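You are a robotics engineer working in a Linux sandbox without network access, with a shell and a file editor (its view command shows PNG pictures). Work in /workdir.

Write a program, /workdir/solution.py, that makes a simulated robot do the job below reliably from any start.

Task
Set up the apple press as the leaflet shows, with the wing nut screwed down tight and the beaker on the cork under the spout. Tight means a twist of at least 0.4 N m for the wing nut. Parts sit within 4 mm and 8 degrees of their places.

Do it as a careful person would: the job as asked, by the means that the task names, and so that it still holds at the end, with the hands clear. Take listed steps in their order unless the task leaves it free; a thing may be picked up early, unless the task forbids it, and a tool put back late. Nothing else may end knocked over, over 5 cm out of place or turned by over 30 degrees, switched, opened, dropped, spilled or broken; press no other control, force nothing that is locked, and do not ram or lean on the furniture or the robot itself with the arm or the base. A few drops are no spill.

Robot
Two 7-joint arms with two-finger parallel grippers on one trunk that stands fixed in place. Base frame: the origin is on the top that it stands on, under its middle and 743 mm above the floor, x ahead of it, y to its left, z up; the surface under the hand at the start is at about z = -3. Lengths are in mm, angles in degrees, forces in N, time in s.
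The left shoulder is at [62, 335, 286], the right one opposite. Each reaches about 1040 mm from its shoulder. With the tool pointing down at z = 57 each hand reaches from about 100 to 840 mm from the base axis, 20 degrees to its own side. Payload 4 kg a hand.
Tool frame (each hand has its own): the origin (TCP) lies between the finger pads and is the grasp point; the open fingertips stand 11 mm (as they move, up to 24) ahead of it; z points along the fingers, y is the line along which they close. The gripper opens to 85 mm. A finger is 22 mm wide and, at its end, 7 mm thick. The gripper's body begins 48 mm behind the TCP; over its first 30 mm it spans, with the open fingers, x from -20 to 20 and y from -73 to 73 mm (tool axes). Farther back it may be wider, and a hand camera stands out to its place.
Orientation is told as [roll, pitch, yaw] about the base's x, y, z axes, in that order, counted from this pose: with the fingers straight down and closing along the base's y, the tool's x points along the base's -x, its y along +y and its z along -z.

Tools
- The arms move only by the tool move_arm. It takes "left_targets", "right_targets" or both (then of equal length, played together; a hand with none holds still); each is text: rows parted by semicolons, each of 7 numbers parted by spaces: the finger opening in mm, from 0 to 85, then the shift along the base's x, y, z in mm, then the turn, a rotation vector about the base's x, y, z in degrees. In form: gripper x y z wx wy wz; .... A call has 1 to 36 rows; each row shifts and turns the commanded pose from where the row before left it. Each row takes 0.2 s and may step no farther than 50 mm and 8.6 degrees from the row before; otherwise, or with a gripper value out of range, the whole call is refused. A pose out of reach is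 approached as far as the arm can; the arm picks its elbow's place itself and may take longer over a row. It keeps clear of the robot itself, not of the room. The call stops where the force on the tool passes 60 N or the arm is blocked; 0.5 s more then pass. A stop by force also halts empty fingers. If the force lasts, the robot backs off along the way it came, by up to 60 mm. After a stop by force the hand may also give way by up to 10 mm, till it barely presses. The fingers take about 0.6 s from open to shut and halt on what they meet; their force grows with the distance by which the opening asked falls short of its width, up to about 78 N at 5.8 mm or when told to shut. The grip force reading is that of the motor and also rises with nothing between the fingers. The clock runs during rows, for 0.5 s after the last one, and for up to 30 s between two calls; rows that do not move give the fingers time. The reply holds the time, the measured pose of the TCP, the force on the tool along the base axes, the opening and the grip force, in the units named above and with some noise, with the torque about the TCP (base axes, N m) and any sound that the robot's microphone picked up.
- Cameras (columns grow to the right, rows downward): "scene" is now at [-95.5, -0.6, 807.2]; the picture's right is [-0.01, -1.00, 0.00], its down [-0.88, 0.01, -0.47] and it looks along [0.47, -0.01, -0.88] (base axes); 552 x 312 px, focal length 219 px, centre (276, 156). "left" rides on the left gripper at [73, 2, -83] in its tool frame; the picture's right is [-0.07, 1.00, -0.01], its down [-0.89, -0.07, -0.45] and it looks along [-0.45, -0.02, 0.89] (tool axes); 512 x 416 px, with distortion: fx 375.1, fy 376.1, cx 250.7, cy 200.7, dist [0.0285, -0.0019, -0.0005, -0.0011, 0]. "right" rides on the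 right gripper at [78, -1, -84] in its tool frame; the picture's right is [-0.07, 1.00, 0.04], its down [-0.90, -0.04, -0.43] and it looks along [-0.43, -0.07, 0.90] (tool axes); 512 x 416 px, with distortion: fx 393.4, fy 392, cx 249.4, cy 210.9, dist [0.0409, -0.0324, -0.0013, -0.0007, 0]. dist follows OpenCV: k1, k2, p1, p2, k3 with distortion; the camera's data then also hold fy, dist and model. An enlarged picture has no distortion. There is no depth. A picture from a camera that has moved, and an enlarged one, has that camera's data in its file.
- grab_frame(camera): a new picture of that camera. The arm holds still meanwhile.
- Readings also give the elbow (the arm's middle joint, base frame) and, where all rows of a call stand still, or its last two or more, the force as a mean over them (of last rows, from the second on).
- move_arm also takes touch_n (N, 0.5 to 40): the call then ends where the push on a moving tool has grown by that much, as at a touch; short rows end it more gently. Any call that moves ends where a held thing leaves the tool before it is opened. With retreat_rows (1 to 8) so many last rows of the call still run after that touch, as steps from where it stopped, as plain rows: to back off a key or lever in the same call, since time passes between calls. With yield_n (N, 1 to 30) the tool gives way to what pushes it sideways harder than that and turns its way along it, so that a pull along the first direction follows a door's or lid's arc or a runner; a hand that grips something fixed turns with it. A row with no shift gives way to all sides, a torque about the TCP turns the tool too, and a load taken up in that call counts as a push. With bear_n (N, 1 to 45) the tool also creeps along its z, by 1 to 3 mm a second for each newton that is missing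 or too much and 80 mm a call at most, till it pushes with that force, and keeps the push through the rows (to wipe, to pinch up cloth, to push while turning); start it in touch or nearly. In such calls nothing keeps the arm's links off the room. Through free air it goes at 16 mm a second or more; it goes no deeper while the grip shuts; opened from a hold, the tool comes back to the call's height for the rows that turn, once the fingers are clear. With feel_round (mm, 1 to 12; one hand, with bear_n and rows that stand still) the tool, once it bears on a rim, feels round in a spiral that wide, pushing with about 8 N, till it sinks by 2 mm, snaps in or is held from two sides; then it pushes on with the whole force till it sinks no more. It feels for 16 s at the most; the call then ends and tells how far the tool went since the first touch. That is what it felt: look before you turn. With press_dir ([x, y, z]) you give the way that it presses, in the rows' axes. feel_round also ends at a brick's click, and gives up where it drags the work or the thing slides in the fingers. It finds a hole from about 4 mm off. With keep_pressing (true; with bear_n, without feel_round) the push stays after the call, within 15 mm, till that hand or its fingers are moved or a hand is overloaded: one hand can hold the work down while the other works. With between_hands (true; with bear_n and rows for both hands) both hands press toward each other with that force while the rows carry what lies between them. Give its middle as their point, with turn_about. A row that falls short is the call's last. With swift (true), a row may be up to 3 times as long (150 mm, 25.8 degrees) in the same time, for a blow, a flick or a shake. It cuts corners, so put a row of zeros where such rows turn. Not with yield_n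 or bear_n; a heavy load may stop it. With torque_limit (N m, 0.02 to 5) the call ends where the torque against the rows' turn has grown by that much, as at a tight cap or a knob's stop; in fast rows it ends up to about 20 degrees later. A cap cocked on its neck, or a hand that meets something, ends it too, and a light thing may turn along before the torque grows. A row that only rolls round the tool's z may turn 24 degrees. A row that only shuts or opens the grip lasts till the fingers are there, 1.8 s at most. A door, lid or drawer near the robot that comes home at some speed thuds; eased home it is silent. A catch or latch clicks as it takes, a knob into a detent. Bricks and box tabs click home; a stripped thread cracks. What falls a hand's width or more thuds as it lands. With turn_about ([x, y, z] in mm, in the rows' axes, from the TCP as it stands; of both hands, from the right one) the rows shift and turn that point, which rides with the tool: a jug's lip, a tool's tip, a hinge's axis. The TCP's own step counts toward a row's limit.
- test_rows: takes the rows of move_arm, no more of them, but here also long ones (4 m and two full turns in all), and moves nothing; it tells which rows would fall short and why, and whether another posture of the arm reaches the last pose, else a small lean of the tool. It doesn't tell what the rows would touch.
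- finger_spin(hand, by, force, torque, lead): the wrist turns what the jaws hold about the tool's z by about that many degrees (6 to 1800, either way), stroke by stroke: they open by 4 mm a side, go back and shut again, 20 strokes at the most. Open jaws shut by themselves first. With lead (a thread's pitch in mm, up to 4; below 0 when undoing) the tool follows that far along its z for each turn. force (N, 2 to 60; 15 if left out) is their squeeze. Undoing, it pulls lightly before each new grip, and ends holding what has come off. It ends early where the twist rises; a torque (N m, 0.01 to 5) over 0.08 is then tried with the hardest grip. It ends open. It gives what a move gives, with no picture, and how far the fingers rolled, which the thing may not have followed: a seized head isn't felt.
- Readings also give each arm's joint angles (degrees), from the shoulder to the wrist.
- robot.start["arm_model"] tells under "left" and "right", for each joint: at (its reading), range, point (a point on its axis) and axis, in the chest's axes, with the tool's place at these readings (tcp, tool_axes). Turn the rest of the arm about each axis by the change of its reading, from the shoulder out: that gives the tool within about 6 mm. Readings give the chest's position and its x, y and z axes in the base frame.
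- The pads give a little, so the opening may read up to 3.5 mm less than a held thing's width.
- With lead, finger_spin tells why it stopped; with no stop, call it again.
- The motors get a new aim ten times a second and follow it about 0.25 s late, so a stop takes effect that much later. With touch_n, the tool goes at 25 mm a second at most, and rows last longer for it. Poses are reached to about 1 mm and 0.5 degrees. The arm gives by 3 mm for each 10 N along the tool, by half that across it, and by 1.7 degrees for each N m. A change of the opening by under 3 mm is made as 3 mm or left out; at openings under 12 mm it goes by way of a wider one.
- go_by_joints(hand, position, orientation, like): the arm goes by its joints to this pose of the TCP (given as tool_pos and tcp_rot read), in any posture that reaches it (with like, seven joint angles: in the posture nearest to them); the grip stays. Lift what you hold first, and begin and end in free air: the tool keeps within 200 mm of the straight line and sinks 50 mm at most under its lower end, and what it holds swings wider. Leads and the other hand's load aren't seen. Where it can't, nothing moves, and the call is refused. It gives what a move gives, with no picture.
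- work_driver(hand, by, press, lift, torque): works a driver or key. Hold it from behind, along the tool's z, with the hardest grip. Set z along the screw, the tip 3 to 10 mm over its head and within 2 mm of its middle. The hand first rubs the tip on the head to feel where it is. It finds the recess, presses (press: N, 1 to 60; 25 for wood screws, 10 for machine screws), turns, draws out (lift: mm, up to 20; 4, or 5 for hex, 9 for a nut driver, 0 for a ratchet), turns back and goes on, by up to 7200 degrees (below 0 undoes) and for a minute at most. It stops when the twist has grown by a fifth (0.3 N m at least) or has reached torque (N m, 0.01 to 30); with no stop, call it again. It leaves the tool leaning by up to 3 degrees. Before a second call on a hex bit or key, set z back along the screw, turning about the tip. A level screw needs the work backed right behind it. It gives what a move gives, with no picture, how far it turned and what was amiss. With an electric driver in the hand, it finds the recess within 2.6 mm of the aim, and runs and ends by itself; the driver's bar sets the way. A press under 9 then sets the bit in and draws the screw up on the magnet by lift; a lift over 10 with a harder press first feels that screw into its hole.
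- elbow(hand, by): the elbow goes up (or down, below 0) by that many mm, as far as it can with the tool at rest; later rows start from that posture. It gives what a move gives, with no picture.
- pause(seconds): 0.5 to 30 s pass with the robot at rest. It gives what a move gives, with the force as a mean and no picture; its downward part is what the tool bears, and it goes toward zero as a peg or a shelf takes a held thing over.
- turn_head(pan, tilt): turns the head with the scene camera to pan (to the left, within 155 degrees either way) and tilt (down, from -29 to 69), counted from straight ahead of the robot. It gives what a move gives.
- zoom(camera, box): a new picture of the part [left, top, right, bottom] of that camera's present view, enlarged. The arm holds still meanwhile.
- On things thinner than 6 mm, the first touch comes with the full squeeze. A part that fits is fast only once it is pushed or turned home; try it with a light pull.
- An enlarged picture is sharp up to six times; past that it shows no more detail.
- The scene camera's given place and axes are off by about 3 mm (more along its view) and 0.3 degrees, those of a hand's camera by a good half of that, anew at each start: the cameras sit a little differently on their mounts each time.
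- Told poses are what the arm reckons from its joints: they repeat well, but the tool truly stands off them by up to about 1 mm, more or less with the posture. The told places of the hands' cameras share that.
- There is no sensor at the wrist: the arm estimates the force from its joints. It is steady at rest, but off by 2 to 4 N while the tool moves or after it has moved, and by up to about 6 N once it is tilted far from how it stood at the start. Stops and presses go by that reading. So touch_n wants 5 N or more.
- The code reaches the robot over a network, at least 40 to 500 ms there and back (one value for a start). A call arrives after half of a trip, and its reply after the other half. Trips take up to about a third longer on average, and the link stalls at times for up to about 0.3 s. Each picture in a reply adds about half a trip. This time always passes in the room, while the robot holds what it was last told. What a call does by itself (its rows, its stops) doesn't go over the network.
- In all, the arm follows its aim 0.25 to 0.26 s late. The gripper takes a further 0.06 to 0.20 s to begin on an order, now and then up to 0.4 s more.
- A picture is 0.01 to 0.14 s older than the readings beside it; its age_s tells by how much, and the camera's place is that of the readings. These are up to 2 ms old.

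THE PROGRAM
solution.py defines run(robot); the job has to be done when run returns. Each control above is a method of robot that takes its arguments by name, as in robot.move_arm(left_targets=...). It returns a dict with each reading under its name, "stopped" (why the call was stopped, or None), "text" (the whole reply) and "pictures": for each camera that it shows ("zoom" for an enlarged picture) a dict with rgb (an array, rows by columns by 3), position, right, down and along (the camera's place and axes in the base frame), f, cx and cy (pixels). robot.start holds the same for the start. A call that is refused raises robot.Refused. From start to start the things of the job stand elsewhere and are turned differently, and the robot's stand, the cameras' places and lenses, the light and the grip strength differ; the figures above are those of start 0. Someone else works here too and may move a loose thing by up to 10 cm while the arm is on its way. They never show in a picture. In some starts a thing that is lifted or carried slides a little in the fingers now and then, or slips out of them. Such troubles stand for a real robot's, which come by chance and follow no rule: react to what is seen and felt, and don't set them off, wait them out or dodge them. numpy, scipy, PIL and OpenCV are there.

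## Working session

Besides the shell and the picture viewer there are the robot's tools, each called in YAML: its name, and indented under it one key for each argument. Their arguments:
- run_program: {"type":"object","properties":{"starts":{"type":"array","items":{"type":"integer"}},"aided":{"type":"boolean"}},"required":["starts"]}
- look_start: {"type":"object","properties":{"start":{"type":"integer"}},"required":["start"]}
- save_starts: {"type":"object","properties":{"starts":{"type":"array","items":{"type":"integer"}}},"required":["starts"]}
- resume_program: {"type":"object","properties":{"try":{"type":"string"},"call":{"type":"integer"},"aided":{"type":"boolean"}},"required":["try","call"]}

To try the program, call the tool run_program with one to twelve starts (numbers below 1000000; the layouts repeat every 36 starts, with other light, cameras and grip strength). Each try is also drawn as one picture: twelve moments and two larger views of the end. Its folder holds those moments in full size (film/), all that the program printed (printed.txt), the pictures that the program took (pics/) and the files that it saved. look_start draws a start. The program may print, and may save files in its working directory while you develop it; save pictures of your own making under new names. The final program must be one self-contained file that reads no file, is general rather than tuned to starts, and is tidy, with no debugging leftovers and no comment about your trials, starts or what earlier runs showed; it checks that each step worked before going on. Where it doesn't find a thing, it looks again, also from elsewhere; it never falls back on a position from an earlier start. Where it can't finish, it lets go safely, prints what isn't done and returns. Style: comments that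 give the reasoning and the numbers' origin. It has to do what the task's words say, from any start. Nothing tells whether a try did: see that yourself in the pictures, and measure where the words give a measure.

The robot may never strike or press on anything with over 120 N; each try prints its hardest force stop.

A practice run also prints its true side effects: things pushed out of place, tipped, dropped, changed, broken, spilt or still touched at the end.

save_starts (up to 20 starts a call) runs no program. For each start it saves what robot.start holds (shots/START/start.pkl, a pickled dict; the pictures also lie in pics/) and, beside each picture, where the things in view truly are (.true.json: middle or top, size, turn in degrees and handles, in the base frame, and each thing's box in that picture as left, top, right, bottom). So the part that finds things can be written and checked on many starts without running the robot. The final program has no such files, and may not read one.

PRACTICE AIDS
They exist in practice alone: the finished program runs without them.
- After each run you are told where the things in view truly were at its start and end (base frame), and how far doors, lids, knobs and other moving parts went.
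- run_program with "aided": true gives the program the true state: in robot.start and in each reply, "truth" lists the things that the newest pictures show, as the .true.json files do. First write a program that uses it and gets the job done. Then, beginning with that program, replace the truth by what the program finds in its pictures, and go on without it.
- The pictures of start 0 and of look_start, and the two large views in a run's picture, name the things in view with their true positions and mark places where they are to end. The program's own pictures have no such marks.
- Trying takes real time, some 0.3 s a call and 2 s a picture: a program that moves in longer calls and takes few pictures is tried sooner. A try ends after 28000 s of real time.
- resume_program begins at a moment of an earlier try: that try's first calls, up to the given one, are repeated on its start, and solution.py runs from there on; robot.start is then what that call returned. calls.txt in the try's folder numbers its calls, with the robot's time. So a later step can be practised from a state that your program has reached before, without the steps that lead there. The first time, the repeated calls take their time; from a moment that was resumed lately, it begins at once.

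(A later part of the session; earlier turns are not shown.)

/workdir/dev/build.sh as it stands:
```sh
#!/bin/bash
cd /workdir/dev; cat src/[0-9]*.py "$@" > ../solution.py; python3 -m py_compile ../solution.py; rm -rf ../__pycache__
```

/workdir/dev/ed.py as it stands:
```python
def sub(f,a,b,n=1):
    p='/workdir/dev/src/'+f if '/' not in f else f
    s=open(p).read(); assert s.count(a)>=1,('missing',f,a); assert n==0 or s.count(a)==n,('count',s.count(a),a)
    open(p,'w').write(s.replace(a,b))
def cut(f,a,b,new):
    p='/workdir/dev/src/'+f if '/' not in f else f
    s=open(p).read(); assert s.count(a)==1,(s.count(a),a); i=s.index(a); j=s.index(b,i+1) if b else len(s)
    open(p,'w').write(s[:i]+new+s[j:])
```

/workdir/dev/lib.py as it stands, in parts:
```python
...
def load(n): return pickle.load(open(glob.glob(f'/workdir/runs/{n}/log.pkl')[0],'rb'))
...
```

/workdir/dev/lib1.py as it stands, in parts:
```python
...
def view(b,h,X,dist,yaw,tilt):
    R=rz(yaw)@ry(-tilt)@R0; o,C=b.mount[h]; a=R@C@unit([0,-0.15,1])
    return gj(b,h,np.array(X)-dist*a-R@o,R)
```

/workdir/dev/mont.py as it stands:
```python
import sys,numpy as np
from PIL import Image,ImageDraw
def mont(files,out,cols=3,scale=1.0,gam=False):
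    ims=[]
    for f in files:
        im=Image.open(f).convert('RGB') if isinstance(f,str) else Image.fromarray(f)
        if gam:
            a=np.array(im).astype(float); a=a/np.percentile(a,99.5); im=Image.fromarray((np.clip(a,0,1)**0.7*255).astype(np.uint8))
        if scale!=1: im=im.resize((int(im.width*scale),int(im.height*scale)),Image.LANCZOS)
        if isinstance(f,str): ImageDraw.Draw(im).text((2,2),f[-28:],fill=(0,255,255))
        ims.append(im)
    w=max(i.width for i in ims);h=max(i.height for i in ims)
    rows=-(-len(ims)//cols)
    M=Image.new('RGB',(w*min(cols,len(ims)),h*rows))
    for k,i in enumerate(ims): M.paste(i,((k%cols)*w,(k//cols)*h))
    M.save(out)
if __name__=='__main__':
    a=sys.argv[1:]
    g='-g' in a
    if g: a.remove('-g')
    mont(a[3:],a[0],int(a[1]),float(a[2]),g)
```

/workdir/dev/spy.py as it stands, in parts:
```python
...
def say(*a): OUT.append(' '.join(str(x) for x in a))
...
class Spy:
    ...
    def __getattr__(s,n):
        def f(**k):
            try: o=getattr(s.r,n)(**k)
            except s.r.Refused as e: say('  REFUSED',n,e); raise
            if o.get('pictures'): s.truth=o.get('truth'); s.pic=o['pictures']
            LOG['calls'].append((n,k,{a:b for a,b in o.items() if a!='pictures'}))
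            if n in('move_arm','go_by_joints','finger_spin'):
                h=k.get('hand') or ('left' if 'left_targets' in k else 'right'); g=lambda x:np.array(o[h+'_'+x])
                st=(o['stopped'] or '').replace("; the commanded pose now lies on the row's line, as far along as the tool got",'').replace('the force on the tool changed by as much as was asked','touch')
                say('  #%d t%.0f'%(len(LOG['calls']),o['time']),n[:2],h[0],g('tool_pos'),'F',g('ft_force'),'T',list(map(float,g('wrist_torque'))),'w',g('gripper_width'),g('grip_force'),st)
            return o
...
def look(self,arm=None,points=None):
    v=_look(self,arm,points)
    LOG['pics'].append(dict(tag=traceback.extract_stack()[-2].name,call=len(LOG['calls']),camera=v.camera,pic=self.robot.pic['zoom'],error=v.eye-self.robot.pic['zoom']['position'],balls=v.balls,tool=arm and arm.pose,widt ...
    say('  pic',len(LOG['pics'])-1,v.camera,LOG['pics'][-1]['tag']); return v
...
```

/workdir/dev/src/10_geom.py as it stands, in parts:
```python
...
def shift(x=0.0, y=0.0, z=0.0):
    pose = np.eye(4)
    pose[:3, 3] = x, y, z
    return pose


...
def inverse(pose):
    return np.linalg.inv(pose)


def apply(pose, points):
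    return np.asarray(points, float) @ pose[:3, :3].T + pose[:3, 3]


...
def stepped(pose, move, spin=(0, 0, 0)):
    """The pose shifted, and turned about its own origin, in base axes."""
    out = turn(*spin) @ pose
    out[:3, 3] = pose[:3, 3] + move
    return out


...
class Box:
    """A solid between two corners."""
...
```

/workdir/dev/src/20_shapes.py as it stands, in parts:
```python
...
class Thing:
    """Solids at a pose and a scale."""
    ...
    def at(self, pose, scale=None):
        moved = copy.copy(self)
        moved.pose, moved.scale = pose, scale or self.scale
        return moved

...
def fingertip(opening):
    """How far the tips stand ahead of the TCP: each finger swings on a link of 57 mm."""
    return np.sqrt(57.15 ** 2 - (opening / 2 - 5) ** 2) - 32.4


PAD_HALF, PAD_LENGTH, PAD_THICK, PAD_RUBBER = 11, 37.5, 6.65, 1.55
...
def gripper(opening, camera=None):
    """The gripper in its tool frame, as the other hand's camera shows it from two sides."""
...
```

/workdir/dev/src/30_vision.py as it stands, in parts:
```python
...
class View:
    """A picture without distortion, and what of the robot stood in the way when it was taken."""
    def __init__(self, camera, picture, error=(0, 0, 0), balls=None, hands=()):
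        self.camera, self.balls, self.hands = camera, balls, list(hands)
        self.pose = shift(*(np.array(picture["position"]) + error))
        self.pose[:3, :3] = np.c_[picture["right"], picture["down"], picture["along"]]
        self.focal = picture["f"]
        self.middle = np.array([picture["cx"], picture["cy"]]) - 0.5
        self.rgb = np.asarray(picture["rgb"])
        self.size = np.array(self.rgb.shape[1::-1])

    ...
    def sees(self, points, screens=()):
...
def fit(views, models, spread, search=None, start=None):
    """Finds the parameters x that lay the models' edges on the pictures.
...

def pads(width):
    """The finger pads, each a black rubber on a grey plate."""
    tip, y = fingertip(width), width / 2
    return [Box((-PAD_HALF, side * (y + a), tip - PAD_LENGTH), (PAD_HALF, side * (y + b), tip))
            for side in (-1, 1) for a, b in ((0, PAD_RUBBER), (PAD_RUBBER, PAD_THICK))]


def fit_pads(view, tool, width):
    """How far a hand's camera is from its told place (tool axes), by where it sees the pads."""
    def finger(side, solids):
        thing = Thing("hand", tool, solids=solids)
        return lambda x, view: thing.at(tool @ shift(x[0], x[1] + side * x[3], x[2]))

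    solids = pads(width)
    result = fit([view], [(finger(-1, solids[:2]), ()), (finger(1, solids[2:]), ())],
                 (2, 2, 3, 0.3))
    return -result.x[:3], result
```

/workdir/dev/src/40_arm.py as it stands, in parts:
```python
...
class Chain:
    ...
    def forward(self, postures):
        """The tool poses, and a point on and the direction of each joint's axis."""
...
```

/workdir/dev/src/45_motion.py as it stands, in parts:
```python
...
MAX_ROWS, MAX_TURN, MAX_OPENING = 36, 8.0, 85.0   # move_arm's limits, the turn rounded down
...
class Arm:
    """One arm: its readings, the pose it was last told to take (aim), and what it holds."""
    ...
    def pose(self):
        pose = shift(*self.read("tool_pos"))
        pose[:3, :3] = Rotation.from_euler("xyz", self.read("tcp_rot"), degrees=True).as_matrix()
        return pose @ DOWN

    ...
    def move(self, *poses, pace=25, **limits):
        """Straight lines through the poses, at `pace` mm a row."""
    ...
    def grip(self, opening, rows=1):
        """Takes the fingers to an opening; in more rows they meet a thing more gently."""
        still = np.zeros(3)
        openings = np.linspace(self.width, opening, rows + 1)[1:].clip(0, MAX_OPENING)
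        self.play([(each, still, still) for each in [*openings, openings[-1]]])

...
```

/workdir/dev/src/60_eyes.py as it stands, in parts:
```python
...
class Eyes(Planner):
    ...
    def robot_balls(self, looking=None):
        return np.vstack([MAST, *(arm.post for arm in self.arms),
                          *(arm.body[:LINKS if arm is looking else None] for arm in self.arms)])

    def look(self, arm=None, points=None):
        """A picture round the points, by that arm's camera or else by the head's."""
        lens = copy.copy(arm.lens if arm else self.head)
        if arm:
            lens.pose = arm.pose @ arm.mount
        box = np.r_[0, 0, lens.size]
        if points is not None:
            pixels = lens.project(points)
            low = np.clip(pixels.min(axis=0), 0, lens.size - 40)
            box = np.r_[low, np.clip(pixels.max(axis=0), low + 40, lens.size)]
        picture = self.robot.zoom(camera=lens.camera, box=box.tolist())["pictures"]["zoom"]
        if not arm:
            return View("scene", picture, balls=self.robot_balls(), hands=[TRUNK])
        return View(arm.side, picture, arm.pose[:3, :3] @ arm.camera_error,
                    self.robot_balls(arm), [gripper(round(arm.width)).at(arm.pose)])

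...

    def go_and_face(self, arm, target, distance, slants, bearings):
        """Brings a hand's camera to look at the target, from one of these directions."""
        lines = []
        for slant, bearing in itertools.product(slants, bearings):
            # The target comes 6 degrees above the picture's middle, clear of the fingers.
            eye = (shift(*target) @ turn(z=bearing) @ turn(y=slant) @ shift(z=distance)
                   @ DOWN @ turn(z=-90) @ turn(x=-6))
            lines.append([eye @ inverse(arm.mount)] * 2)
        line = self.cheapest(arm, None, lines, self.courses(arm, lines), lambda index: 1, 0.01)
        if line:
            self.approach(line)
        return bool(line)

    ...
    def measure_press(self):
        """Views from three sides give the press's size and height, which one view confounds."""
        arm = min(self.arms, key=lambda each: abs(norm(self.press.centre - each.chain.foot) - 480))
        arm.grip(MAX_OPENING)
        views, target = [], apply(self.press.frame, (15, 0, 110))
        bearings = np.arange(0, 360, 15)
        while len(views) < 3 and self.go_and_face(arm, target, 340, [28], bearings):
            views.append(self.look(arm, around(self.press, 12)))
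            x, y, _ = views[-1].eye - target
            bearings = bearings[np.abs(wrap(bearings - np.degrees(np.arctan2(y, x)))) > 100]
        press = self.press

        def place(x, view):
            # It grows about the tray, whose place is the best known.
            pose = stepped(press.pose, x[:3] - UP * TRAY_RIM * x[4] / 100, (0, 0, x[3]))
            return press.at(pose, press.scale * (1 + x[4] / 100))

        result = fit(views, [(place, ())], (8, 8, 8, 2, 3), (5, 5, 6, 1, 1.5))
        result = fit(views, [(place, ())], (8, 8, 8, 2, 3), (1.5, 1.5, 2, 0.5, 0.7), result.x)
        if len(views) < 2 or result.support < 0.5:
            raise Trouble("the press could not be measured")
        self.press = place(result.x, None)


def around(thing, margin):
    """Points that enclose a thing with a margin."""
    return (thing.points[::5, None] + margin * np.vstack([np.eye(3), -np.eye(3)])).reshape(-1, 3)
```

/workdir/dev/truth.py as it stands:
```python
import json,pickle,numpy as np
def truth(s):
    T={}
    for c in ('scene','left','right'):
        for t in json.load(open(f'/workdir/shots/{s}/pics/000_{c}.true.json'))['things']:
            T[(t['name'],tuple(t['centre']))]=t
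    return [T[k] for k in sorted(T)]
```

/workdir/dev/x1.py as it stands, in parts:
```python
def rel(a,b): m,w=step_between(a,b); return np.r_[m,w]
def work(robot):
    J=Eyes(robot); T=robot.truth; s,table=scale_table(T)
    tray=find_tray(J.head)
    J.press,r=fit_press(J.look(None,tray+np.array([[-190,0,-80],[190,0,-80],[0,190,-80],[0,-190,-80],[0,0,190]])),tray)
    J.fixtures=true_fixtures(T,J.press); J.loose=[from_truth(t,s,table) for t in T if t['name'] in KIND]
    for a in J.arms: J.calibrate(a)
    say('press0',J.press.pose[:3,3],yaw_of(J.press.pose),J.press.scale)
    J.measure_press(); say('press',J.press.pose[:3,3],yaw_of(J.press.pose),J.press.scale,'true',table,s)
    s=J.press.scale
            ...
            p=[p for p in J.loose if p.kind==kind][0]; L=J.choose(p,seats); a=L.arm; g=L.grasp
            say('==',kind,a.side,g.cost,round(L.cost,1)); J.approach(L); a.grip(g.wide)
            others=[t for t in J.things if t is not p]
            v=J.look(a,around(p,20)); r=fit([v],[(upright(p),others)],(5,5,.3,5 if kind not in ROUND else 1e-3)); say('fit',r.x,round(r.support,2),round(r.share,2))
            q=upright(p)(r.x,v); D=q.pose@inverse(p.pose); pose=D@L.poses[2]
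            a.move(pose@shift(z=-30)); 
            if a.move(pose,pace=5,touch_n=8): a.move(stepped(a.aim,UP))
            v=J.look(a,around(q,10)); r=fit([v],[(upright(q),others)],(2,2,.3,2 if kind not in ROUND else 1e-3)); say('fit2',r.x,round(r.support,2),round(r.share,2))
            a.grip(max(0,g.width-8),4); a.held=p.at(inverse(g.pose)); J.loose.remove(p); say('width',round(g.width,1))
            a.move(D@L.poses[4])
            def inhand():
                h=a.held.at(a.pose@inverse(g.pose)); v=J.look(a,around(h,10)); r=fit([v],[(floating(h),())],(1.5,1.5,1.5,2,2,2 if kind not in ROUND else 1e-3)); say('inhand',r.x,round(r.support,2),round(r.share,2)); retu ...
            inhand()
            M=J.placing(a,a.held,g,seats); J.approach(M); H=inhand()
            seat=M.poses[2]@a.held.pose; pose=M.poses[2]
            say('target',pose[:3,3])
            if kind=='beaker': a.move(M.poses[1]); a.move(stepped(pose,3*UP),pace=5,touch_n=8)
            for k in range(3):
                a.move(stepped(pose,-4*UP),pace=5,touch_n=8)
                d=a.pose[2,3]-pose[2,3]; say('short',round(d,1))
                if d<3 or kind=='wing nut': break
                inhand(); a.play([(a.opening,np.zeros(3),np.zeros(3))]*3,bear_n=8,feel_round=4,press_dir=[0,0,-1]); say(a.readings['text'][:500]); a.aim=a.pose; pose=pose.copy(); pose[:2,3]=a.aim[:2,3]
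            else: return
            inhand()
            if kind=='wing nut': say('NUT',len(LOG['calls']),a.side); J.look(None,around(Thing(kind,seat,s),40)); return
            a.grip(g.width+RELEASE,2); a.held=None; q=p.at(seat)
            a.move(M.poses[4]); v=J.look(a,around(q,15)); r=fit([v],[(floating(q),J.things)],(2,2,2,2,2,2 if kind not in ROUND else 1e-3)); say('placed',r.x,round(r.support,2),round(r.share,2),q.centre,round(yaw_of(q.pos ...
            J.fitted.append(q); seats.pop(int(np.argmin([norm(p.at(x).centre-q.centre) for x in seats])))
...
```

```bash
cd /workdir/dev; cat > t.py <<'E'
from lib import *
L=load(f'012_start13')
for h in ('left','right'):
  for i,p in enumerate(L['pics']):
    if p['camera']!=h: continue
    v=View(h,p['pic']); M=inverse(p['tool'])@v.pose; x=''
    if v.sees(Thing('h',p['tool'],solids=pads(p['width'])).points).mean()>0.3:
        e0=p['error']@p['tool'][:3,:3]; e,r=fit_pads(View(h,p['pic'],p['error']),p['tool'],p['width']); x='%s %.2f %.2f world %s'%(e+e0,r.x[3],r.support,p['tool'][:3,:3]@(e+e0))
        print(i,h[0],M[:3,3],p['pic'].get('age_s'),'pos',p['tool'][:3,3].round(),'up',p['tool'][2,:3],'w',p['width'],x)
print({k:v for k,v in p['pic'].items() if k!='rgb'})
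E
python3 t.py
```

```text
1 l [ 76.21   4.31 -87.11] 0.026 pos [355. 123. 379.] up [ 0. -0. -1.] w 30.5 [-1.05 -0.16 -1.31] 0.15 0.95 world [ 1.05 -0.16  1.31]
7 l [ 75.92   4.16 -86.83] 0.04 pos [473. 135.  33.] up [-0.62  0.   -0.79] w 51.3 [-1.18  0.11 -1.48] -0.02 0.95 world [ 0.06 -0.09  1.89]
8 l [ 76.65   4.36 -86.92] 0.043 pos [473. 135. 103.] up [-0.62 -0.   -0.79] w 26.7 [-1.36 -0.11 -1.84] -0.20 0.95 world [-0.04  0.12  2.28]
9 l [ 76.88   4.22 -87.23] 0.032 pos [336.  -7. 317.] up [-0.61 -0.   -0.79] w 26.7 [-1.36  0.07  0.01] -0.18 0.91 world [-0.91 -0.59  0.83]
10 l [ 76.22   4.53 -87.2 ] 0.044 pos [336.  -6. 112.] up [-0.62  0.   -0.79] w 26.7 [-1.09 -0.21 -1.63] -0.20 0.94 world [0.02 0.25 1.95]
26 l [ 76.33   4.38 -87.17] 0.044 pos [ 455. -148.   36.] up [-0.62  0.   -0.79] w 40.8 [-1.9  -0.13 -0.13] 0.05 0.97 world [-0.55 -1.31  1.27]
27 l [ 75.89   4.15 -86.83] 0.03 pos [ 456. -148.  105.] up [-0.62  0.   -0.79] w 19.2 [-0.05  0.2   1.13] -0.42 0.92 world [-0.04 -0.76 -0.85]
28 l [ 76.12   5.2  -87.  ] 0.032 pos [306.  22. 320.] up [-0.62  0.   -0.79] w 19.2 [-0.19 -0.73  0.31] -0.38 0.93 world [-0.73 -0.34 -0.13]
29 l [ 76.11   4.1  -87.12] 0.043 pos [307.  21. 173.] up [-0.62  0.   -0.78] w 19.2 [-0.09  0.22  2.48] -0.35 0.94 world [ 0.21 -1.61 -1.89]
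38 l [ 75.91   4.32 -87.37] 0.052 pos [152. -18.  29.] up [-0.62 -0.   -0.79] w 40.8 [-0.96  0.08 -0.72] 0.11 0.96 world [-0.17  0.28  1.16]
39 l [ 76.39   4.47 -86.72] 0.045 pos [153. -18. 125.] up [-0.62 -0.   -0.79] w 19.2 [ 0.01 -0.01  4.26] -0.34 0.91 world [-0.8   2.5  -3.36]
40 l [ 75.94   4.12 -87.36] 0.036 pos [298.  13. 313.] up [-0.61  0.   -0.79] w 19.2 [0.34 0.23 2.64] -0.36 0.93 world [ 1.35  0.22 -2.29]
41 l [ 76.3    4.35 -87.03] 0.051 pos [298.  12. 187.] up [-0.62 -0.   -0.79] w 19.2 [-0.17 -0.13  1.88] -0.34 0.94 world [ 1.29 -0.14 -1.37]
2 r [ 81.89  -2.09 -86.2 ] 0.052 pos [ 345. -150.  454.] up [ 0.  0. -1.] w 30.0 [0.85 1.27 0.57] 0.14 0.91 world [-0.85  1.27 -0.57]
13 r [ 82.03  -1.87 -86.44] 0.029 pos [227. 222.  77.] up [-0.64 -0.   -0.77] w 30.0 [0.54 1.31 0.96] 0.12 0.90 world [-0.6  -1.18 -1.08]
14 r [ 82.06  -1.42 -86.59] 0.022 pos [226. 222. 222.] up [-0.64 -0.   -0.77] w 7.3 [0.54 1.17 1.18] -0.25 0.82 world [-0.68 -1.01 -1.26]
15 r [ 81.79  -2.21 -85.98] 0.048 pos [385.  -3. 387.] up [-0.64 -0.   -0.77] w 7.6 [0.89 1.49 2.46] -0.37 0.81 world [-1.7   0.35 -2.46]
16 r [ 81.9   -2.18 -86.08] 0.022 pos [386.  -3. 165.] up [-0.64  0.   -0.77] w 7.3 [0.64 1.58 0.75] -0.23 0.82 world [-1.49 -0.54 -0.98]
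19 r [ 81.98  -1.77 -86.37] 0.024 pos [640. 271.  35.] up [-0.61  0.   -0.79] w 41.6 [0.67 1.24 2.38] 0.10 0.96 world [-1.1   1.1  -2.29]
20 r [ 81.98  -2.33 -86.38] 0.021 pos [639. 271. 105.] up [-0.61  0.   -0.79] w 19.2 [1.97 1.66 1.8 ] -0.31 0.93 world [-1.71 -0.2  -2.63]
21 r [ 81.83  -1.76 -85.89] 0.034 pos [352. -42. 320.] up [-0.62 -0.   -0.79] w 19.2 [ 1.43  1.13 -0.3 ] -0.41 0.89 world [-1.13 -1.3  -0.65]
22 r [ 81.38  -2.07 -85.92] 0.028 pos [353. -43. 177.] up [-0.62 -0.   -0.79] w 19.2 [2.09 1.31 2.5 ] -0.38 0.93 world [-1.31 -0.09 -3.26]
23 r [ 82.01  -2.45 -86.13] 0.019 pos [354. -42. 172.] up [-0.61 -0.   -0.79] w 19.2 [1.86 1.93 3.12] -0.34 0.92 world [-1.9   0.51 -3.62]
32 r [ 81.8   -1.66 -86.62] 0.051 pos [ 367. -361.   30.] up [-0.62  0.   -0.79] w 40.8 [0.66 1.2  3.11] 0.11 0.95 world [-1.18  1.42 -2.86]
33 r [ 82.4   -1.86 -85.57] 0.024 pos [ 367. -360.  100.] up [-0.61  0.   -0.79] w 19.2 [ 1.24  1.44 -0.82] -0.40 0.87 world [-1.47 -1.45 -0.12]
34 r [ 81.84  -1.61 -86.14] 0.051 pos [298. -33. 314.] up [-0.61  0.   -0.79] w 19.2 [2.2  1.03 1.95] -0.33 0.91 world [-0.54  1.04 -2.89]
35 r [ 81.74  -1.81 -85.96] 0.039 pos [298. -33. 188.] up [-0.62  0.   -0.79] w 19.2 [2.14 1.23 3.57] -0.34 0.93 world [ 0.53  1.22 -4.13]
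44 r [ 82.06  -1.97 -86.57] 0.039 pos [ 266. -460.   30.] up [-0.62 -0.   -0.79] w 40.8 [0.31 1.23 1.24] 0.14 0.96 world [ 0.12 -1.33 -1.17]
45 r [ 81.94  -1.97 -86.09] 0.032 pos [ 266. -460.  100.] up [-0.61 -0.   -0.79] w 19.2 [1.85 1.31 2.03] -0.36 0.90 world [ 0.8  -1.06 -2.75]
{'position': array([ 368.7, -403.2,  117.7]), 'right': array([ 0.52, -0.85, -0.08]), 'down': array([-0.36, -0.3 ,  0.88]), 'along': array([-0.78, -0.43, -0.46]), 'f': 1005.5, 'cx': 282.5, 'cy': 24.8, 'age_s': 0.032}
```

```bash
cd /workdir/dev; python3 - <<'E'
from ed import *
cut('30_vision.py','def fit_pads(',None,'''def fit_pads(views):
    """How far a hand's camera is from its told place (tool axes), by where it sees the pads."""
    def finger(side):
        things = {view: Thing("hand", view.tool, solids=pads(view.width, side)) for view in views}
        return lambda x, view: things[view].at(view.tool @ shift(x[0], x[1] + side * x[3], x[2]))

    result = fit(views, [(finger(-1), ()), (finger(1), ())], (2, 2, 3, 0.3))
    return -result.x[:3], result
''')
cut('30_vision.py','def pads(','def fit_pads','''def pads(width, side):
    """A finger's pad: black rubber on a grey plate."""
    tip, y = fingertip(width), width / 2
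    return [Box((-PAD_HALF, side * (y + a), tip - PAD_LENGTH), (PAD_HALF, side * (y + b), tip))
            for a, b in ((0, PAD_RUBBER), (PAD_RUBBER, PAD_THICK))]


''')
cut('60_eyes.py','        return View(arm.side, picture','    def go_and_face','''        view = View(arm.side, picture, arm.pose[:3, :3] @ arm.camera_error, self.robot_balls(arm))
        # The arm settles a little after a reply, so the picture tells best where the tool was.
        view.tool, view.width = View(arm.side, picture).pose @ inverse(arm.mount), arm.width
        view.hands = [gripper(round(arm.width)).at(view.tool)]
        return view

    def calibrate(self, arm):
        """The open fingers give the camera's distance from them, the nearly shut ones its aim."""
        views = []
        for opening in (30, MAX_OPENING):
            arm.grip(opening)
            box = Box((-15, -opening / 2 - 13, -30), (15, opening / 2 + 13, fingertip(opening) + 5))
            views.append(self.look(arm, apply(arm.pose, box.corners)))
            views[-1].hands = []
        error, result = fit_pads(views)
        if result.support > 0.6:
            arm.camera_error += error

''')
sub('60_eyes.py','        arm.grip(MAX_OPENING)\n        views, target','        views, target')
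sub('30_vision.py','''        self.focal = picture["f"]
''','''        self.focal = picture["f"]
        self.tool = self.width = None   # of the hand that took it
''')
X='/workdir/dev/x1.py'
sub('/workdir/dev/spy.py',"tool=arm and arm.pose","tool=v.tool")
sub('/workdir/dev/spy.py',"say('  REFUSED',n,e)","say('  REFUSED',n,e,np.array(k.get('like',0)))")
sub(X,"a.grip(max(0,g.width-8),4)","a.grip(g.width+5); a.grip(0)")
sub(X,"h=a.held.at(a.pose@inverse(g.pose)); v=J.look(a,around(h,10));","h=a.held.at(a.pose@inverse(g.pose)); v=J.look(a,around(h,10)); h=h.at(v.tool@inverse(g.pose));")
sub(X,"return inverse(a.pose)@","return inverse(v.tool)@")
sub(X,"pose=M.poses[2]\n","pose=M.poses[2]; pose=stepped(pose,(a.held.at(seat).centre-a.held.at(pose@H).centre)*[1,1,0]); a.move(stepped(M.poses[0],pose[:3,3]-M.poses[2][:3,3]))\n")
sub(X,"say(a.readings['text'][:500])","say(a.readings['text'][-300:].replace(chr(10),' '))")
sub(X,"def work(robot):",'''_sw=Arm.swing
def swing(arm,q,depth=0):
    try: _sw(arm,q)
    except arm.robot.Refused:
        say('  from',arm.side,arm.posture,'other',arm.readings[('left' if arm.side=='right' else 'right')+'_joint angles'],depth)
        if depth>=2:
            P=arm.chain.forward(np.linspace(arm.posture,q,8))[0][1:]; arm.move(*P); say('  rows err',arm.posture-q,rel(arm.pose,P[-1])); return
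        swing(arm,(arm.posture+q)/2,depth+1); swing(arm,q,depth+1)
Arm.swing=swing
def work(robot):''')
E
./build.sh aid.py spy.py x1.py
```

```text
(no output)
```

run_program:
  starts: [6,13,22]
  aided: true

```text
start 6: the program ran to its end; ended at 81 s after 51 calls; force stops 0; side effects: none; picture: runs/013_start6/film.png
truly, at the start (base frame, mm): drain board middle [494.0, -6.0, 1.0], turned 87.0 degrees; press basket middle [162.0, 134.0, 25.0], turned 49.0 degrees; half-moon plate middle [473.0, 365.0, 2.0], turned 127.0 degrees; half-moon plate middle [218.0, 274.0, 2.0], turned 147.0 degrees; notched block middle [480.0, 227.0, 0.0], turned 26.0 degrees; notched block middle [296.0, -402.0, 0.0], turned 111.0 degrees; notched block middle [490.0, -205.0, 0.0], turned -68.0 degrees; notched block middle [290.0, -299.0, 0.0], turned 103.0 degrees; pressure plate middle [391.0, -284.0, 0.0], turned 44.0 degrees; enamel beaker middle [179.0, -175.0, 16.0], turned -101.0 degrees; wing nut middle [476.0, -399.0, 2.0], turned 114.0 degrees
truly, at the end (base frame, mm): drain board middle [328.0, -64.0, 81.0], turned 76.0 degrees; press basket middle [201.0, 288.0, 25.0], turned 57.0 degrees; half-moon plate middle [473.0, 365.0, 2.0], turned 127.0 degrees; half-moon plate middle [259.0, 397.0, 2.0], turned 91.0 degrees; notched block middle [480.0, 227.0, 0.0], turned 26.0 degrees; notched block middle [296.0, -402.0, 0.0], turned 111.0 degrees; notched block middle [490.0, -205.0, 0.0], turned -68.0 degrees; notched block middle [290.0, -299.0, 0.0], turned 103.0 degrees; pressure plate middle [391.0, -284.0, 0.0], turned 44.0 degrees; enamel beaker middle [179.0, -175.0, 16.0], turned -101.0 degrees

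start 13: the program ran to its end; ended at 415 s after 217 calls; force stops 0; side effects: sr press nut is still touched; picture: runs/013_start13/film.png
truly, at the start (base frame, mm): drain board middle [467.0, 129.0, 9.0], turned 105.0 degrees; press basket middle [198.0, 173.0, 32.0], turned 42.0 degrees; half-moon plate middle [645.0, 301.0, 10.0], turned -99.0 degrees; half-moon plate middle [444.0, -177.0, 10.0], turned 74.0 degrees; notched block middle [368.0, -330.0, 8.0], turned 89.0 degrees; notched block middle [142.0, 13.0, 8.0], turned -72.0 degrees; notched block middle [239.0, -474.0, 8.0], turned -152.0 degrees; notched block middle [445.0, -14.0, 8.0], turned -108.0 degrees; pressure plate middle [345.0, 347.0, 8.0], turned -103.0 degrees; enamel beaker middle [280.0, -245.0, 23.0], turned 70.0 degrees; wing nut middle [200.0, -164.0, 10.0], turned -108.0 degrees
truly, at the end (base frame, mm): drain board middle [329.0, -10.0, 88.0], turned 90.0 degrees; press basket middle [328.0, -11.0, 118.0], turned -7.0 degrees; half-moon plate middle [354.0, -12.0, 148.0], turned -90.0 degrees; half-moon plate middle [433.0, -259.0, 10.0], turned 72.0 degrees; notched block middle [321.0, -28.0, 160.0], turned -9.0 degrees; notched block middle [321.0, 8.0, 160.0], turned -171.0 degrees; notched block middle [350.0, -10.0, 183.0], turned 93.0 degrees; notched block middle [135.0, -5.0, 8.0], turned -69.0 degrees; pressure plate middle [329.0, -11.0, 200.0], turned -108.0 degrees; enamel beaker middle [280.0, -245.0, 23.0], turned 70.0 degrees; wing nut middle [330.0, -11.0, 240.0], turned -70.0 degrees; press leaflet middle [658.0, -331.0, 142.0], turned -88.0 degrees

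start 22: the program ran to its end; ended at 172 s after 65 calls; force stops 0; side effects: sr basket is still touched; picture: runs/013_start22/film.png
truly, at the start (base frame, mm): drain board middle [582.0, 205.0, 2.0], turned 163.0 degrees; press basket middle [349.0, 219.0, 27.0], turned -1.0 degrees; half-moon plate middle [475.0, 372.0, 3.0], turned 155.0 degrees; half-moon plate middle [475.0, 545.0, 3.0], turned -11.0 degrees; notched block middle [499.0, -26.0, 1.0], turned 92.0 degrees; notched block middle [301.0, -435.0, 1.0], turned 155.0 degrees; notched block middle [409.0, -134.0, 1.0], turned -111.0 degrees; notched block middle [228.0, -191.0, 1.0], turned -10.0 degrees; pressure plate middle [274.0, 366.0, 1.0], turned 134.0 degrees; enamel beaker middle [80.0, -187.0, 18.0], turned 48.0 degrees; wing nut middle [417.0, -257.0, 3.0], turned -84.0 degrees
truly, at the end (base frame, mm): drain board middle [302.0, 55.0, 88.0], turned 154.0 degrees; press basket middle [302.0, 56.0, 122.0], turned -69.0 degrees; half-moon plate middle [475.0, 372.0, 3.0], turned 155.0 degrees; half-moon plate middle [475.0, 545.0, 3.0], turned -11.0 degrees; notched block middle [499.0, -26.0, 1.0], turned 92.0 degrees; notched block middle [301.0, -435.0, 1.0], turned 155.0 degrees; notched block middle [409.0, -134.0, 1.0], turned -111.0 degrees; notched block middle [228.0, -191.0, 1.0], turned -10.0 degrees; pressure plate middle [274.0, 366.0, 1.0], turned 134.0 degrees; enamel beaker middle [80.0, -187.0, 18.0], turned 48.0 degrees; wing nut middle [417.0, -257.0, 3.0], turned -84.0 degrees; press leaflet middle [657.0, -226.0, 130.0], turned -83.0 degrees
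```

```bash
cd /workdir/runs; sed -n '/== basket/,$p' 013_start6/say.txt | grep -v "^  pic" | cut -c1-150; echo; grep -v "^  pic" 013_start22/say.txt | cut -c1-400 | sed -n '/== drain/,$p' | grep -v " go \|^fit"; echo; grep  "REFUSED\|from \|rows err\|^==\|^fit\|placed\|NUT\|^press\|left the" 013_start13/say.txt | cut -c1-150
```

```text
== basket right 0.5 0.9
  #40 t70 go r [240.8 176.2 139.5] F [ 0.  -0.3 -1.1] T [-0.04, 0.09, -0.07] w 34.3 0.1 
  #41 t71 mo r [240.8 176.2 139.4] F [ 0.  -0.3 -1.2] T [-0.03, 0.1, -0.09] w 30.4 0.0 
fit [-0.1  0.1  0.2 -0. ] 0.77 0.99
  #43 t73 mo r [203.  183.8  92.9] F [-0.6 -1.7 -0.1] T [0.16, -0.14, -0.19] w 30.4 0.0 
  #44 t74 mo r [183.5 187.7  70.9] F [-0.1 -0.2  0. ] T [-0.01, -0.13, -0.05] w 30.4 0.0 
fit2 [-0.5  0.4  0.3 -0. ] 0.83 0.52
  #46 t76 mo r [183.7 187.7  71. ] F [-0.1 -0.4 -0.1] T [0.01, -0.12, -0.06] w 11.2 0.1 
  #47 t77 mo r [183.3 187.7  71.1] F [-2.3 -2.3  0.4] T [0.13, -0.17, -0.32] w 7.7 31.0 
width 5.9
  #48 t79 mo r [183.4 187.9 216.3] F [ 0.2  0.4 -8.4] T [0.15, -0.06, 0.04] w 10.3 31.0 
inhand [-1.5 -2.1 -2.1  0.4  1.3  0. ] 0.51 0.5
  #50 t80 go r [171.9 158.8 295.2] F [-1.2 -0.3 -8.3] T [0.23, -0.25, -0.14] w 9.9 30.1 
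  #51 t81 go r [171.4 159.4 299.8] F [ 0.3 -0.9 -1. ] T [0.07, -0.02, -0.03] w 0.0 23.3 stopped (right hand): the held thing left the tool; the comman
Traceback (most recent call last):
  File "solution.py", line 1264, in run
    try: work(Spy(robot))
         ~~~~^^^^^^^^^^^^
  File "solution.py", line 1248, in work
    M=J.placing(a,a.held,g,seats); J.approach(M); H=inhand()
                                   ~~~~~~~~~~^^^
  File "solution.py", line 1139, in approach
    self.travel(line.arm, line.postures[0])
    ~~~~~~~~~~~^^^^^^^^^^^^^^^^^^^^^^^^^^^^
  File "solution.py", line 905, in travel
    arm.swing(posture)
    ~~~~~~~~~^^^^^^^^^
  File "solution.py", line 1217, in swing
    try: _sw(arm,q)
         ~~~^^^^^^^
  File "solution.py", line 731, in swing
    raise Trouble(f"the {self.side} arm was stopped on its way: {stopped}")
<run_path>.Trouble: the right arm was stopped on its way: stopped (right hand): the held thing left the tool; the commanded pose is now the measured o


== drain board left 0.0 0.6
  #21 t45 mo l [553.  148.2  97.6] F [ 0.1  1.  -0.7] T [-0.19, 0.24, 0.3] w 53.3 0.0 
  #23 t47 mo l [569.6 181.4  49.7] F [-1.   0.4 -0.5] T [-0.1, -0.09, 0.0] w 53.3 0.0 
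  #24 t49 mo l [577.7 197.8  26.1] F [ 0.3  0.6 -0.1] T [0.0, 0.16, 0.17] w 53.3 0.0 
  #26 t51 mo l [577.7 197.4  26.4] F [ 0.3  0.6 -0.2] T [-0.01, 0.15, 0.16] w 34.1 0.0 
  #27 t52 mo l [577.7 197.5  26.3] F [ 0.2  1.2 -0.3] T [-0.04, 0.1, 0.1] w 28.5 67.0 
width 29.3
  #28 t54 mo l [577.6 197.5  96. ] F [ 0.   0.7 -2.6] T [-0.03, -0.01, 0.07] w 28.5 66.7 
inhand [ 0.   0.   0.   0.  -0.4  0. ] 0.87 0.9
inhand [ 0.1  0.   0.  -0.  -0.4  0. ] 0.87 0.9
  #33 t62 mo l [297.1  46.9 333.6] F [ 1.2 -0.2 -0.3] T [-0.03, 0.17, 0.27] w 28.5 67.6 
target [296.8  46.8 111.7]
  #34 t70 mo l [297.3  47.  157. ] F [ 1.3 -0.7 -1.1] T [0.11, 0.38, 0.37] w 28.5 67.0 
  #35 t73 mo l [297.   47.4 112.2] F [ 1.9 -1.  -0.8] T [0.09, 0.24, 0.2] w 28.5 66.8 stopped in row 10 (left hand): touch
short 0.5
inhand [-0.1 -0.2  0.3  0.1 -0.5 -0. ] 0.74 0.9
  #37 t76 mo l [297.1  47.4 112.1] F [ 1.8 -0.9 -1.7] T [0.15, 0.33, 0.18] w 36.3 0.0 
  #38 t77 mo l [264.    2.4 182.7] F [ 2.2  0.  -2.1] T [-0.05, 0.3, 0.23] w 36.3 0.1 
placed [ 0.   0.7  0.4  0.1 -0.1  0. ] 0.86 0.73 [301.7  53.4  87.7] -127 [([302.0, 55.0, 88.0], 157.0, 0)]
== basket left 0.0 0.6
  #43 t86 mo l [416.2 181.2 155.5] F [-1.8 -0.9  1.5] T [-0.05, -0.13, 0.2] w 30.4 0.2 
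  #45 t89 mo l [412.4 207.5 102.9] F [-2.2  0.9  0.3] T [-0.28, -0.34, -0.2] w 30.4 0.1 
  #46 t91 mo l [410.  222.6  76. ] F [-2.2  0.3  1.7] T [-0.4, -0.42, -0.03] w 30.4 0.0 
  #48 t93 mo l [410.1 222.3  76.2] F [-2.6  0.4  1.3] T [-0.36, -0.46, -0.01] w 11.5 0.1 
  #49 t94 mo l [409.9 221.3  76. ] F [-3.6 -1.8  1.3] T [-0.11, -0.66, -0.02] w 8.7 66.8 
width 6.3
  #50 t97 mo l [410.3 222.  221.9] F [-1.7 -0.3 -7.2] T [-0.13, -0.64, 0.12] w 8.1 66.3 
inhand [ 3.  -1.4 -0.7 -1.2 -1.7 -0. ] 0.62 0.52
inhand [ 1.1 -0.2  0.9  0.3 -1.2  0. ] 0.45 0.57
  #55 t104 mo l [329.2  -0.3 408.6] F [  0.7   1.4 -10. ] T [-0.39, -0.19, -0.03] w 8.1 67.4 
target [329.1  -0.3 170.1]
  #56 t112 mo l [329.1  -0.4 228.7] F [ 0.   1.1 -8. ] T [-0.56, -0.27, 0.16] w 8.1 66.3 
  #57 t116 mo l [328.6  -1.5 173.9] F [-0.7  0.1 -6.4] T [-0.07, 0.03, 0.15] w 7.8 66.9 stopped in row 13 (left hand): touch
short 3.8
inhand [ 1.6 -1.3 -1.4  0.2 -2.6 -0. ] 0.65 0.55
  #59 t133 mo l [328.3   2.2 174.3] F [-1.  -2.  -2.2] T [0.0, -0.06, 0.4] w 7.8 66.8 
, 64.1, -66.3] right_elbow: [72.9, -356.0, 706.2] left joints allow a turn about the tool's z of: [130.0, -260.0] the left tool went since the first touch: [-0.8, 3.1, 0.2] chest position: [-0.1, -0.1, 285.8] chest axes: [[1.0, 0.0, 0.0], [0.0, 1.0, 0.0], [0.0, 0.0, 1.0]] head pan, tilt: [2.9, 63.2]
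  #60 t135 mo l [328.3   2.3 174.8] F [ 0.7 -2.7 -6.2] T [0.04, 0.14, 0.08] w 7.8 66.3 stopped in row 2 (left hand): touch
short 4.7
inhand [ 0.1 -2.   1.6 -2.3 -1.   0. ] 0.66 0.55
  #62 t153 mo l [326.6  -2.  174.3] F [ 1.5 -3.4 -2. ] T [-0.16, -0.19, 0.3] w 7.8 66.8 
64.1, -66.3] right_elbow: [72.9, -356.0, 706.2] left joints allow a turn about the tool's z of: [130.0, -270.0] the left tool went since the first touch: [-2.5, -4.6, -0.6] chest position: [-0.1, -0.1, 285.8] chest axes: [[1.0, 0.0, 0.0], [0.0, 1.0, 0.0], [0.0, 0.0, 1.0]] head pan, tilt: [2.9, 63.2]
  #63 t154 mo l [326.   -0.2 174.6] F [-0.9 -0.5 -5.4] T [-0.11, -0.12, 0.39] w 7.8 67.2 stopped in row 2 (left hand): touch
short 4.5
inhand [-1.3 -0.8  0.4  0.1 -0.2 -0. ] 0.59 0.53
  #65 t172 mo l [327.3   0.8 174.4] F [-0.7  2.1 -1.1] T [-0.61, 0.18, 0.18] w 7.8 66.7 
4, 64.1, -66.3] right_elbow: [72.9, -356.0, 706.2] left joints allow a turn about the tool's z of: [130.0, -270.0] the left tool went since the first touch: [0.1, 1.4, 0.1] chest position: [-0.1, -0.1, 285.8] chest axes: [[1.0, 0.0, 0.0], [0.0, 1.0, 0.0], [0.0, 0.0, 1.0]] head pan, tilt: [2.9, 63.2]

press0 [328.4 -12.1  -3. ] -90.17422932510927 0.9554967794052124
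press [329.  -10.6   0.1] -90.10289754188041 0.9554676549691359 true -2.0 0.9607438016528925
== drain board left 0.0 0.2
fit [-0.1 -0.3  0.5 -0. ] 0.83 1.0
fit2 [ 0.2  0.1  0.1 -0. ] 0.87 0.95
placed [ 0.1  0.4 -1.  -0.2  0.3  0. ] 0.9 0.62 [329.  -10.6  89. ] 30 [([329.0, -10.0, 88.0], 90.0, 0)]
== basket right 0.5 1.3
fit [ 1.4 -0.4 -0.7  0. ] 0.68 1.0
fit2 [-0.7  0.1 -0.1 -0. ] 0.79 0.59
placed [ 0.8 -0.8 -2.3  0.2 -0.2 -0. ] 0.73 0.83 [329.  -10.6 119.7] -70 [([329.0, -11.0, 118.0], -6.0, 0)]
== half-moon right 0.5 1.8
fit [ 1.6  0.7 -0.4  0.5] 0.9 1.0
fit2 [ 0.   1.  -0.2  0. ] 0.91 0.95
placed [ 0.4  0.2 -1.6 -0.4  0.2  0.3] 0.93 0.62 [354.9 -10.7 149. ] -90 [([354.0, -12.0, 148.0], -90.0, 0)]
== half-moon left 0.5 2.2
fit [-1.4 -1.6 -0.1 -0.3] 0.93 1.0
fit2 [ 0.9 -1.3  0.   1.7] 0.37 0.93
placed [ 1.4  1.  -2.7  2.   0.3  0.6] 0.66 0.61 [303.  -10.6 149. ] 90 []
== block right 0.5 0.9
fit [ 0.5  0.4 -0.2 -0.3] 0.93 1.0
fit2 [-0.1  0.8 -0.2 -0.1] 0.97 1.0
placed [-0.6  1.1 -1.9 -0.4 -2.6  0.1] 0.78 1.0 [328.9 -33.6 166.4] 180 [([326.0, -32.0, 160.0], 1.0, 21)]
== block left 0.5 1.5
fit [-0.4  1.2  0.1  0.1] 0.98 1.0
fit2 [ 0.  -0.7  0.2  0. ] 0.98 1.0
placed [ 1.4 -1.8  2.1 -0.8 -0.7  2. ] 0.83 0.87 [329.   12.3 166.4] 180 [([326.0, 11.0, 160.0], -177.0, 21)]
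== block right 0.5 1.1
fit [-0.8 -0.6 -0.2 -0.3] 0.91 1.0
fit2 [-1.3 -0.6 -0.1  0.3] 0.95 1.0
  REFUSED go_by_joints it found no way there; nothing moved [ -3.7   1.2 -12.9 104.9 -39.5  71.7 -87.2]
  from right [ -9.8  35.5  -4.7 119.4  25.6  61.2  13.2] other [3.5, -12.9, 24.4, 120.1, 5.5, 71.9, 12.8] 0
placed [-3.6 -2.  -1.6  0.7 -1.2  3.7] 0.76 1.0 [351.9 -10.7 181.7] -90 [([349.0, -11.0, 184.0], 94.0, 19)]
== block left 0.5 1.5
fit [-0.8 -0.9 -0.1 -0.1] 0.94 1.0
fit2 [-0.2 -0.3  0.2 -0.4] 0.97 1.0
placed [-1.9 -1.4  3.6  1.2 -2.7 -0.5] 0.46 0.94 [306.  -10.6 181.7] 90 [([302.0, -8.0, 173.0], -99.0, 19)]
== pressure plate left 0.0 1.4
fit [-0.  -0.1  0.2 -0. ] 0.91 1.0
fit2 [-0.  -0.1  0.4 -0. ] 0.91 0.9
placed [ 0.9  0.1 -0.8  1.5 -1.  -0. ] 0.78 0.85 [329.  -10.6 200.8] 150 [([329.0, -11.0, 200.0], -108.0, 10)]
== wing nut left 0.0 0.3
fit [0.2 0.5 0.  0.1] 0.9 1.0
fit2 [0.1 0.2 0.2 0. ] 0.91 1.0
NUT 215 left
```

```bash
cd /workdir/runs; grep -B1 "^width" 01[23]_start{6,22}/say.txt 013_start13/say.txt | grep "#" | sed 's/\[.*\] w/w/; s/.say.txt-//' ; grep -n "== block left" 013_start13/say.txt | tail -1; awk '/== block left/{c++} c==2' 013_start13/say.txt | grep -v "^  pic\|^fit" | cut -c1-190 | sed -n '6,18p'; sed -n '/== wing/,$p' 013_start13/say.txt | tail -12 | cut -c1-170
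```

```text
012_start6  #23 t41 mo r w 26.8 23.5 
012_start6  #41 t77 mo r w 8.4 4.3 
012_start6  #60 t111 mo l w 19.6 25.2 
013_start6  #27 t43 mo r w 26.8 31.0 
013_start6  #47 t77 mo r w 7.7 31.0 
012_start22  #23 t49 mo l w 28.5 52.3 
012_start22  #43 t89 mo l w 9.3 66.3 
012_start22  #63 t134 mo l w 20.8 61.5 
013_start22  #27 t52 mo l w 28.5 67.0 
013_start22  #49 t94 mo l w 8.7 66.8 
013_start13  #24 t42 mo l w 26.7 43.0 
013_start13  #47 t94 mo r w 7.6 42.9 
013_start13  #67 t132 mo r w 19.2 43.0 
013_start13  #87 t173 mo l w 0.0 34.0 
013_start13  #107 t210 mo r w 19.2 42.7 
013_start13  #127 t255 mo l w 19.2 42.9 
013_start13  #147 t293 mo r w 19.2 42.8 
013_start13  #168 t333 mo l w 19.2 43.0 
013_start13  #187 t368 mo l w 30.0 42.8 
013_start13  #207 t402 mo l w 24.8 43.3 
234:== block left 0.5 1.5
  #165 t330 mo l [453.9  15.1  28.9] F [0.9 1.5 2. ] T [0.28, -0.02, -0.14] w 40.8 0.1 
  #167 t332 mo l [454.2  15.3  29.3] F [0.9 1.5 2. ] T [0.28, -0.02, -0.15] w 24.0 0.0 
  #168 t333 mo l [454.2  15.4  29.4] F [0.9 1.9 2.5] T [0.26, -0.03, -0.18] w 19.2 43.0 
width 19.2
  #169 t336 mo l [454.3  15.6 225.8] F [1.7 1.  3. ] T [0.32, -0.09, -0.37] w 19.2 43.2 
inhand [-0.1 -0.6  1.  -0.5 -0.3  0.4] 0.94 0.84
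  #171 t339 go l [306.3  21.  316.4] F [1.  0.8 3.5] T [0.58, -0.06, -0.27] w 19.2 42.5 
inhand [ 0.2 -1.1  0.7 -0.5 -0.7  0.5] 0.96 0.87
  #173 t341 mo l [306.7  22.  316.4] F [-0.3 -0.2  2.7] T [0.55, -0.27, -0.23] w 19.2 42.5 
target [305.9  21.9 204. ]
  #174 t346 mo l [306.2  21.9 198.8] F [0.4 1.8 2. ] T [0.25, -0.09, -0.2] w 19.2 43.3 
short -5.2
inhand [ 0.   0.3  0.4 -1.4  0.  -0.1] 0.94 0.8
  #210 t407 go l [269.2 -38.8 362.1] F [0.4 0.3 0.3] T [0.07, 0.06, -0.09] w 24.8 43.0 
  #211 t409 go l [328.9 -10.8 313.7] F [0.1 1.1 1.4] T [-0.01, 0.04, -0.12] w 24.8 43.0 
  pic 65 left inhand
inhand [-0.4  0.3  0.4 -0.6  2.8  0.3] 0.87 0.95
  #213 t411 mo l [328.9 -10.8 313.6] F [0.1 1.1 1.4] T [-0.02, 0.03, -0.13] w 24.8 43.3 
target [329.3 -10.9 259.6]
  #214 t414 mo l [329.  -11.  256.1] F [ 0.4  1.9 -0.2] T [-0.15, 0.03, -0.03] w 24.8 43.1 
short -3.5
  pic 66 left inhand
inhand [ 0.1 -0.4  1.2  0.  -0.6  0. ] 0.91 0.99
NUT 215 left
  pic 67 scene work
```

```bash
cd /workdir/dev; cat > t.py <<'E'
from lib import *
A=load('013_start6')['pics']; B=load('013_start22')['pics']; C=load('013_start13')['pics']
mont([p['pic']['rgb'] for p in A[-2:]+B[-5:-2]+C[-13:-7:2]+C[-5:-1]],'v.png',4,0.85,True)
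E
python3 t.py
```

```text
(no output)
```

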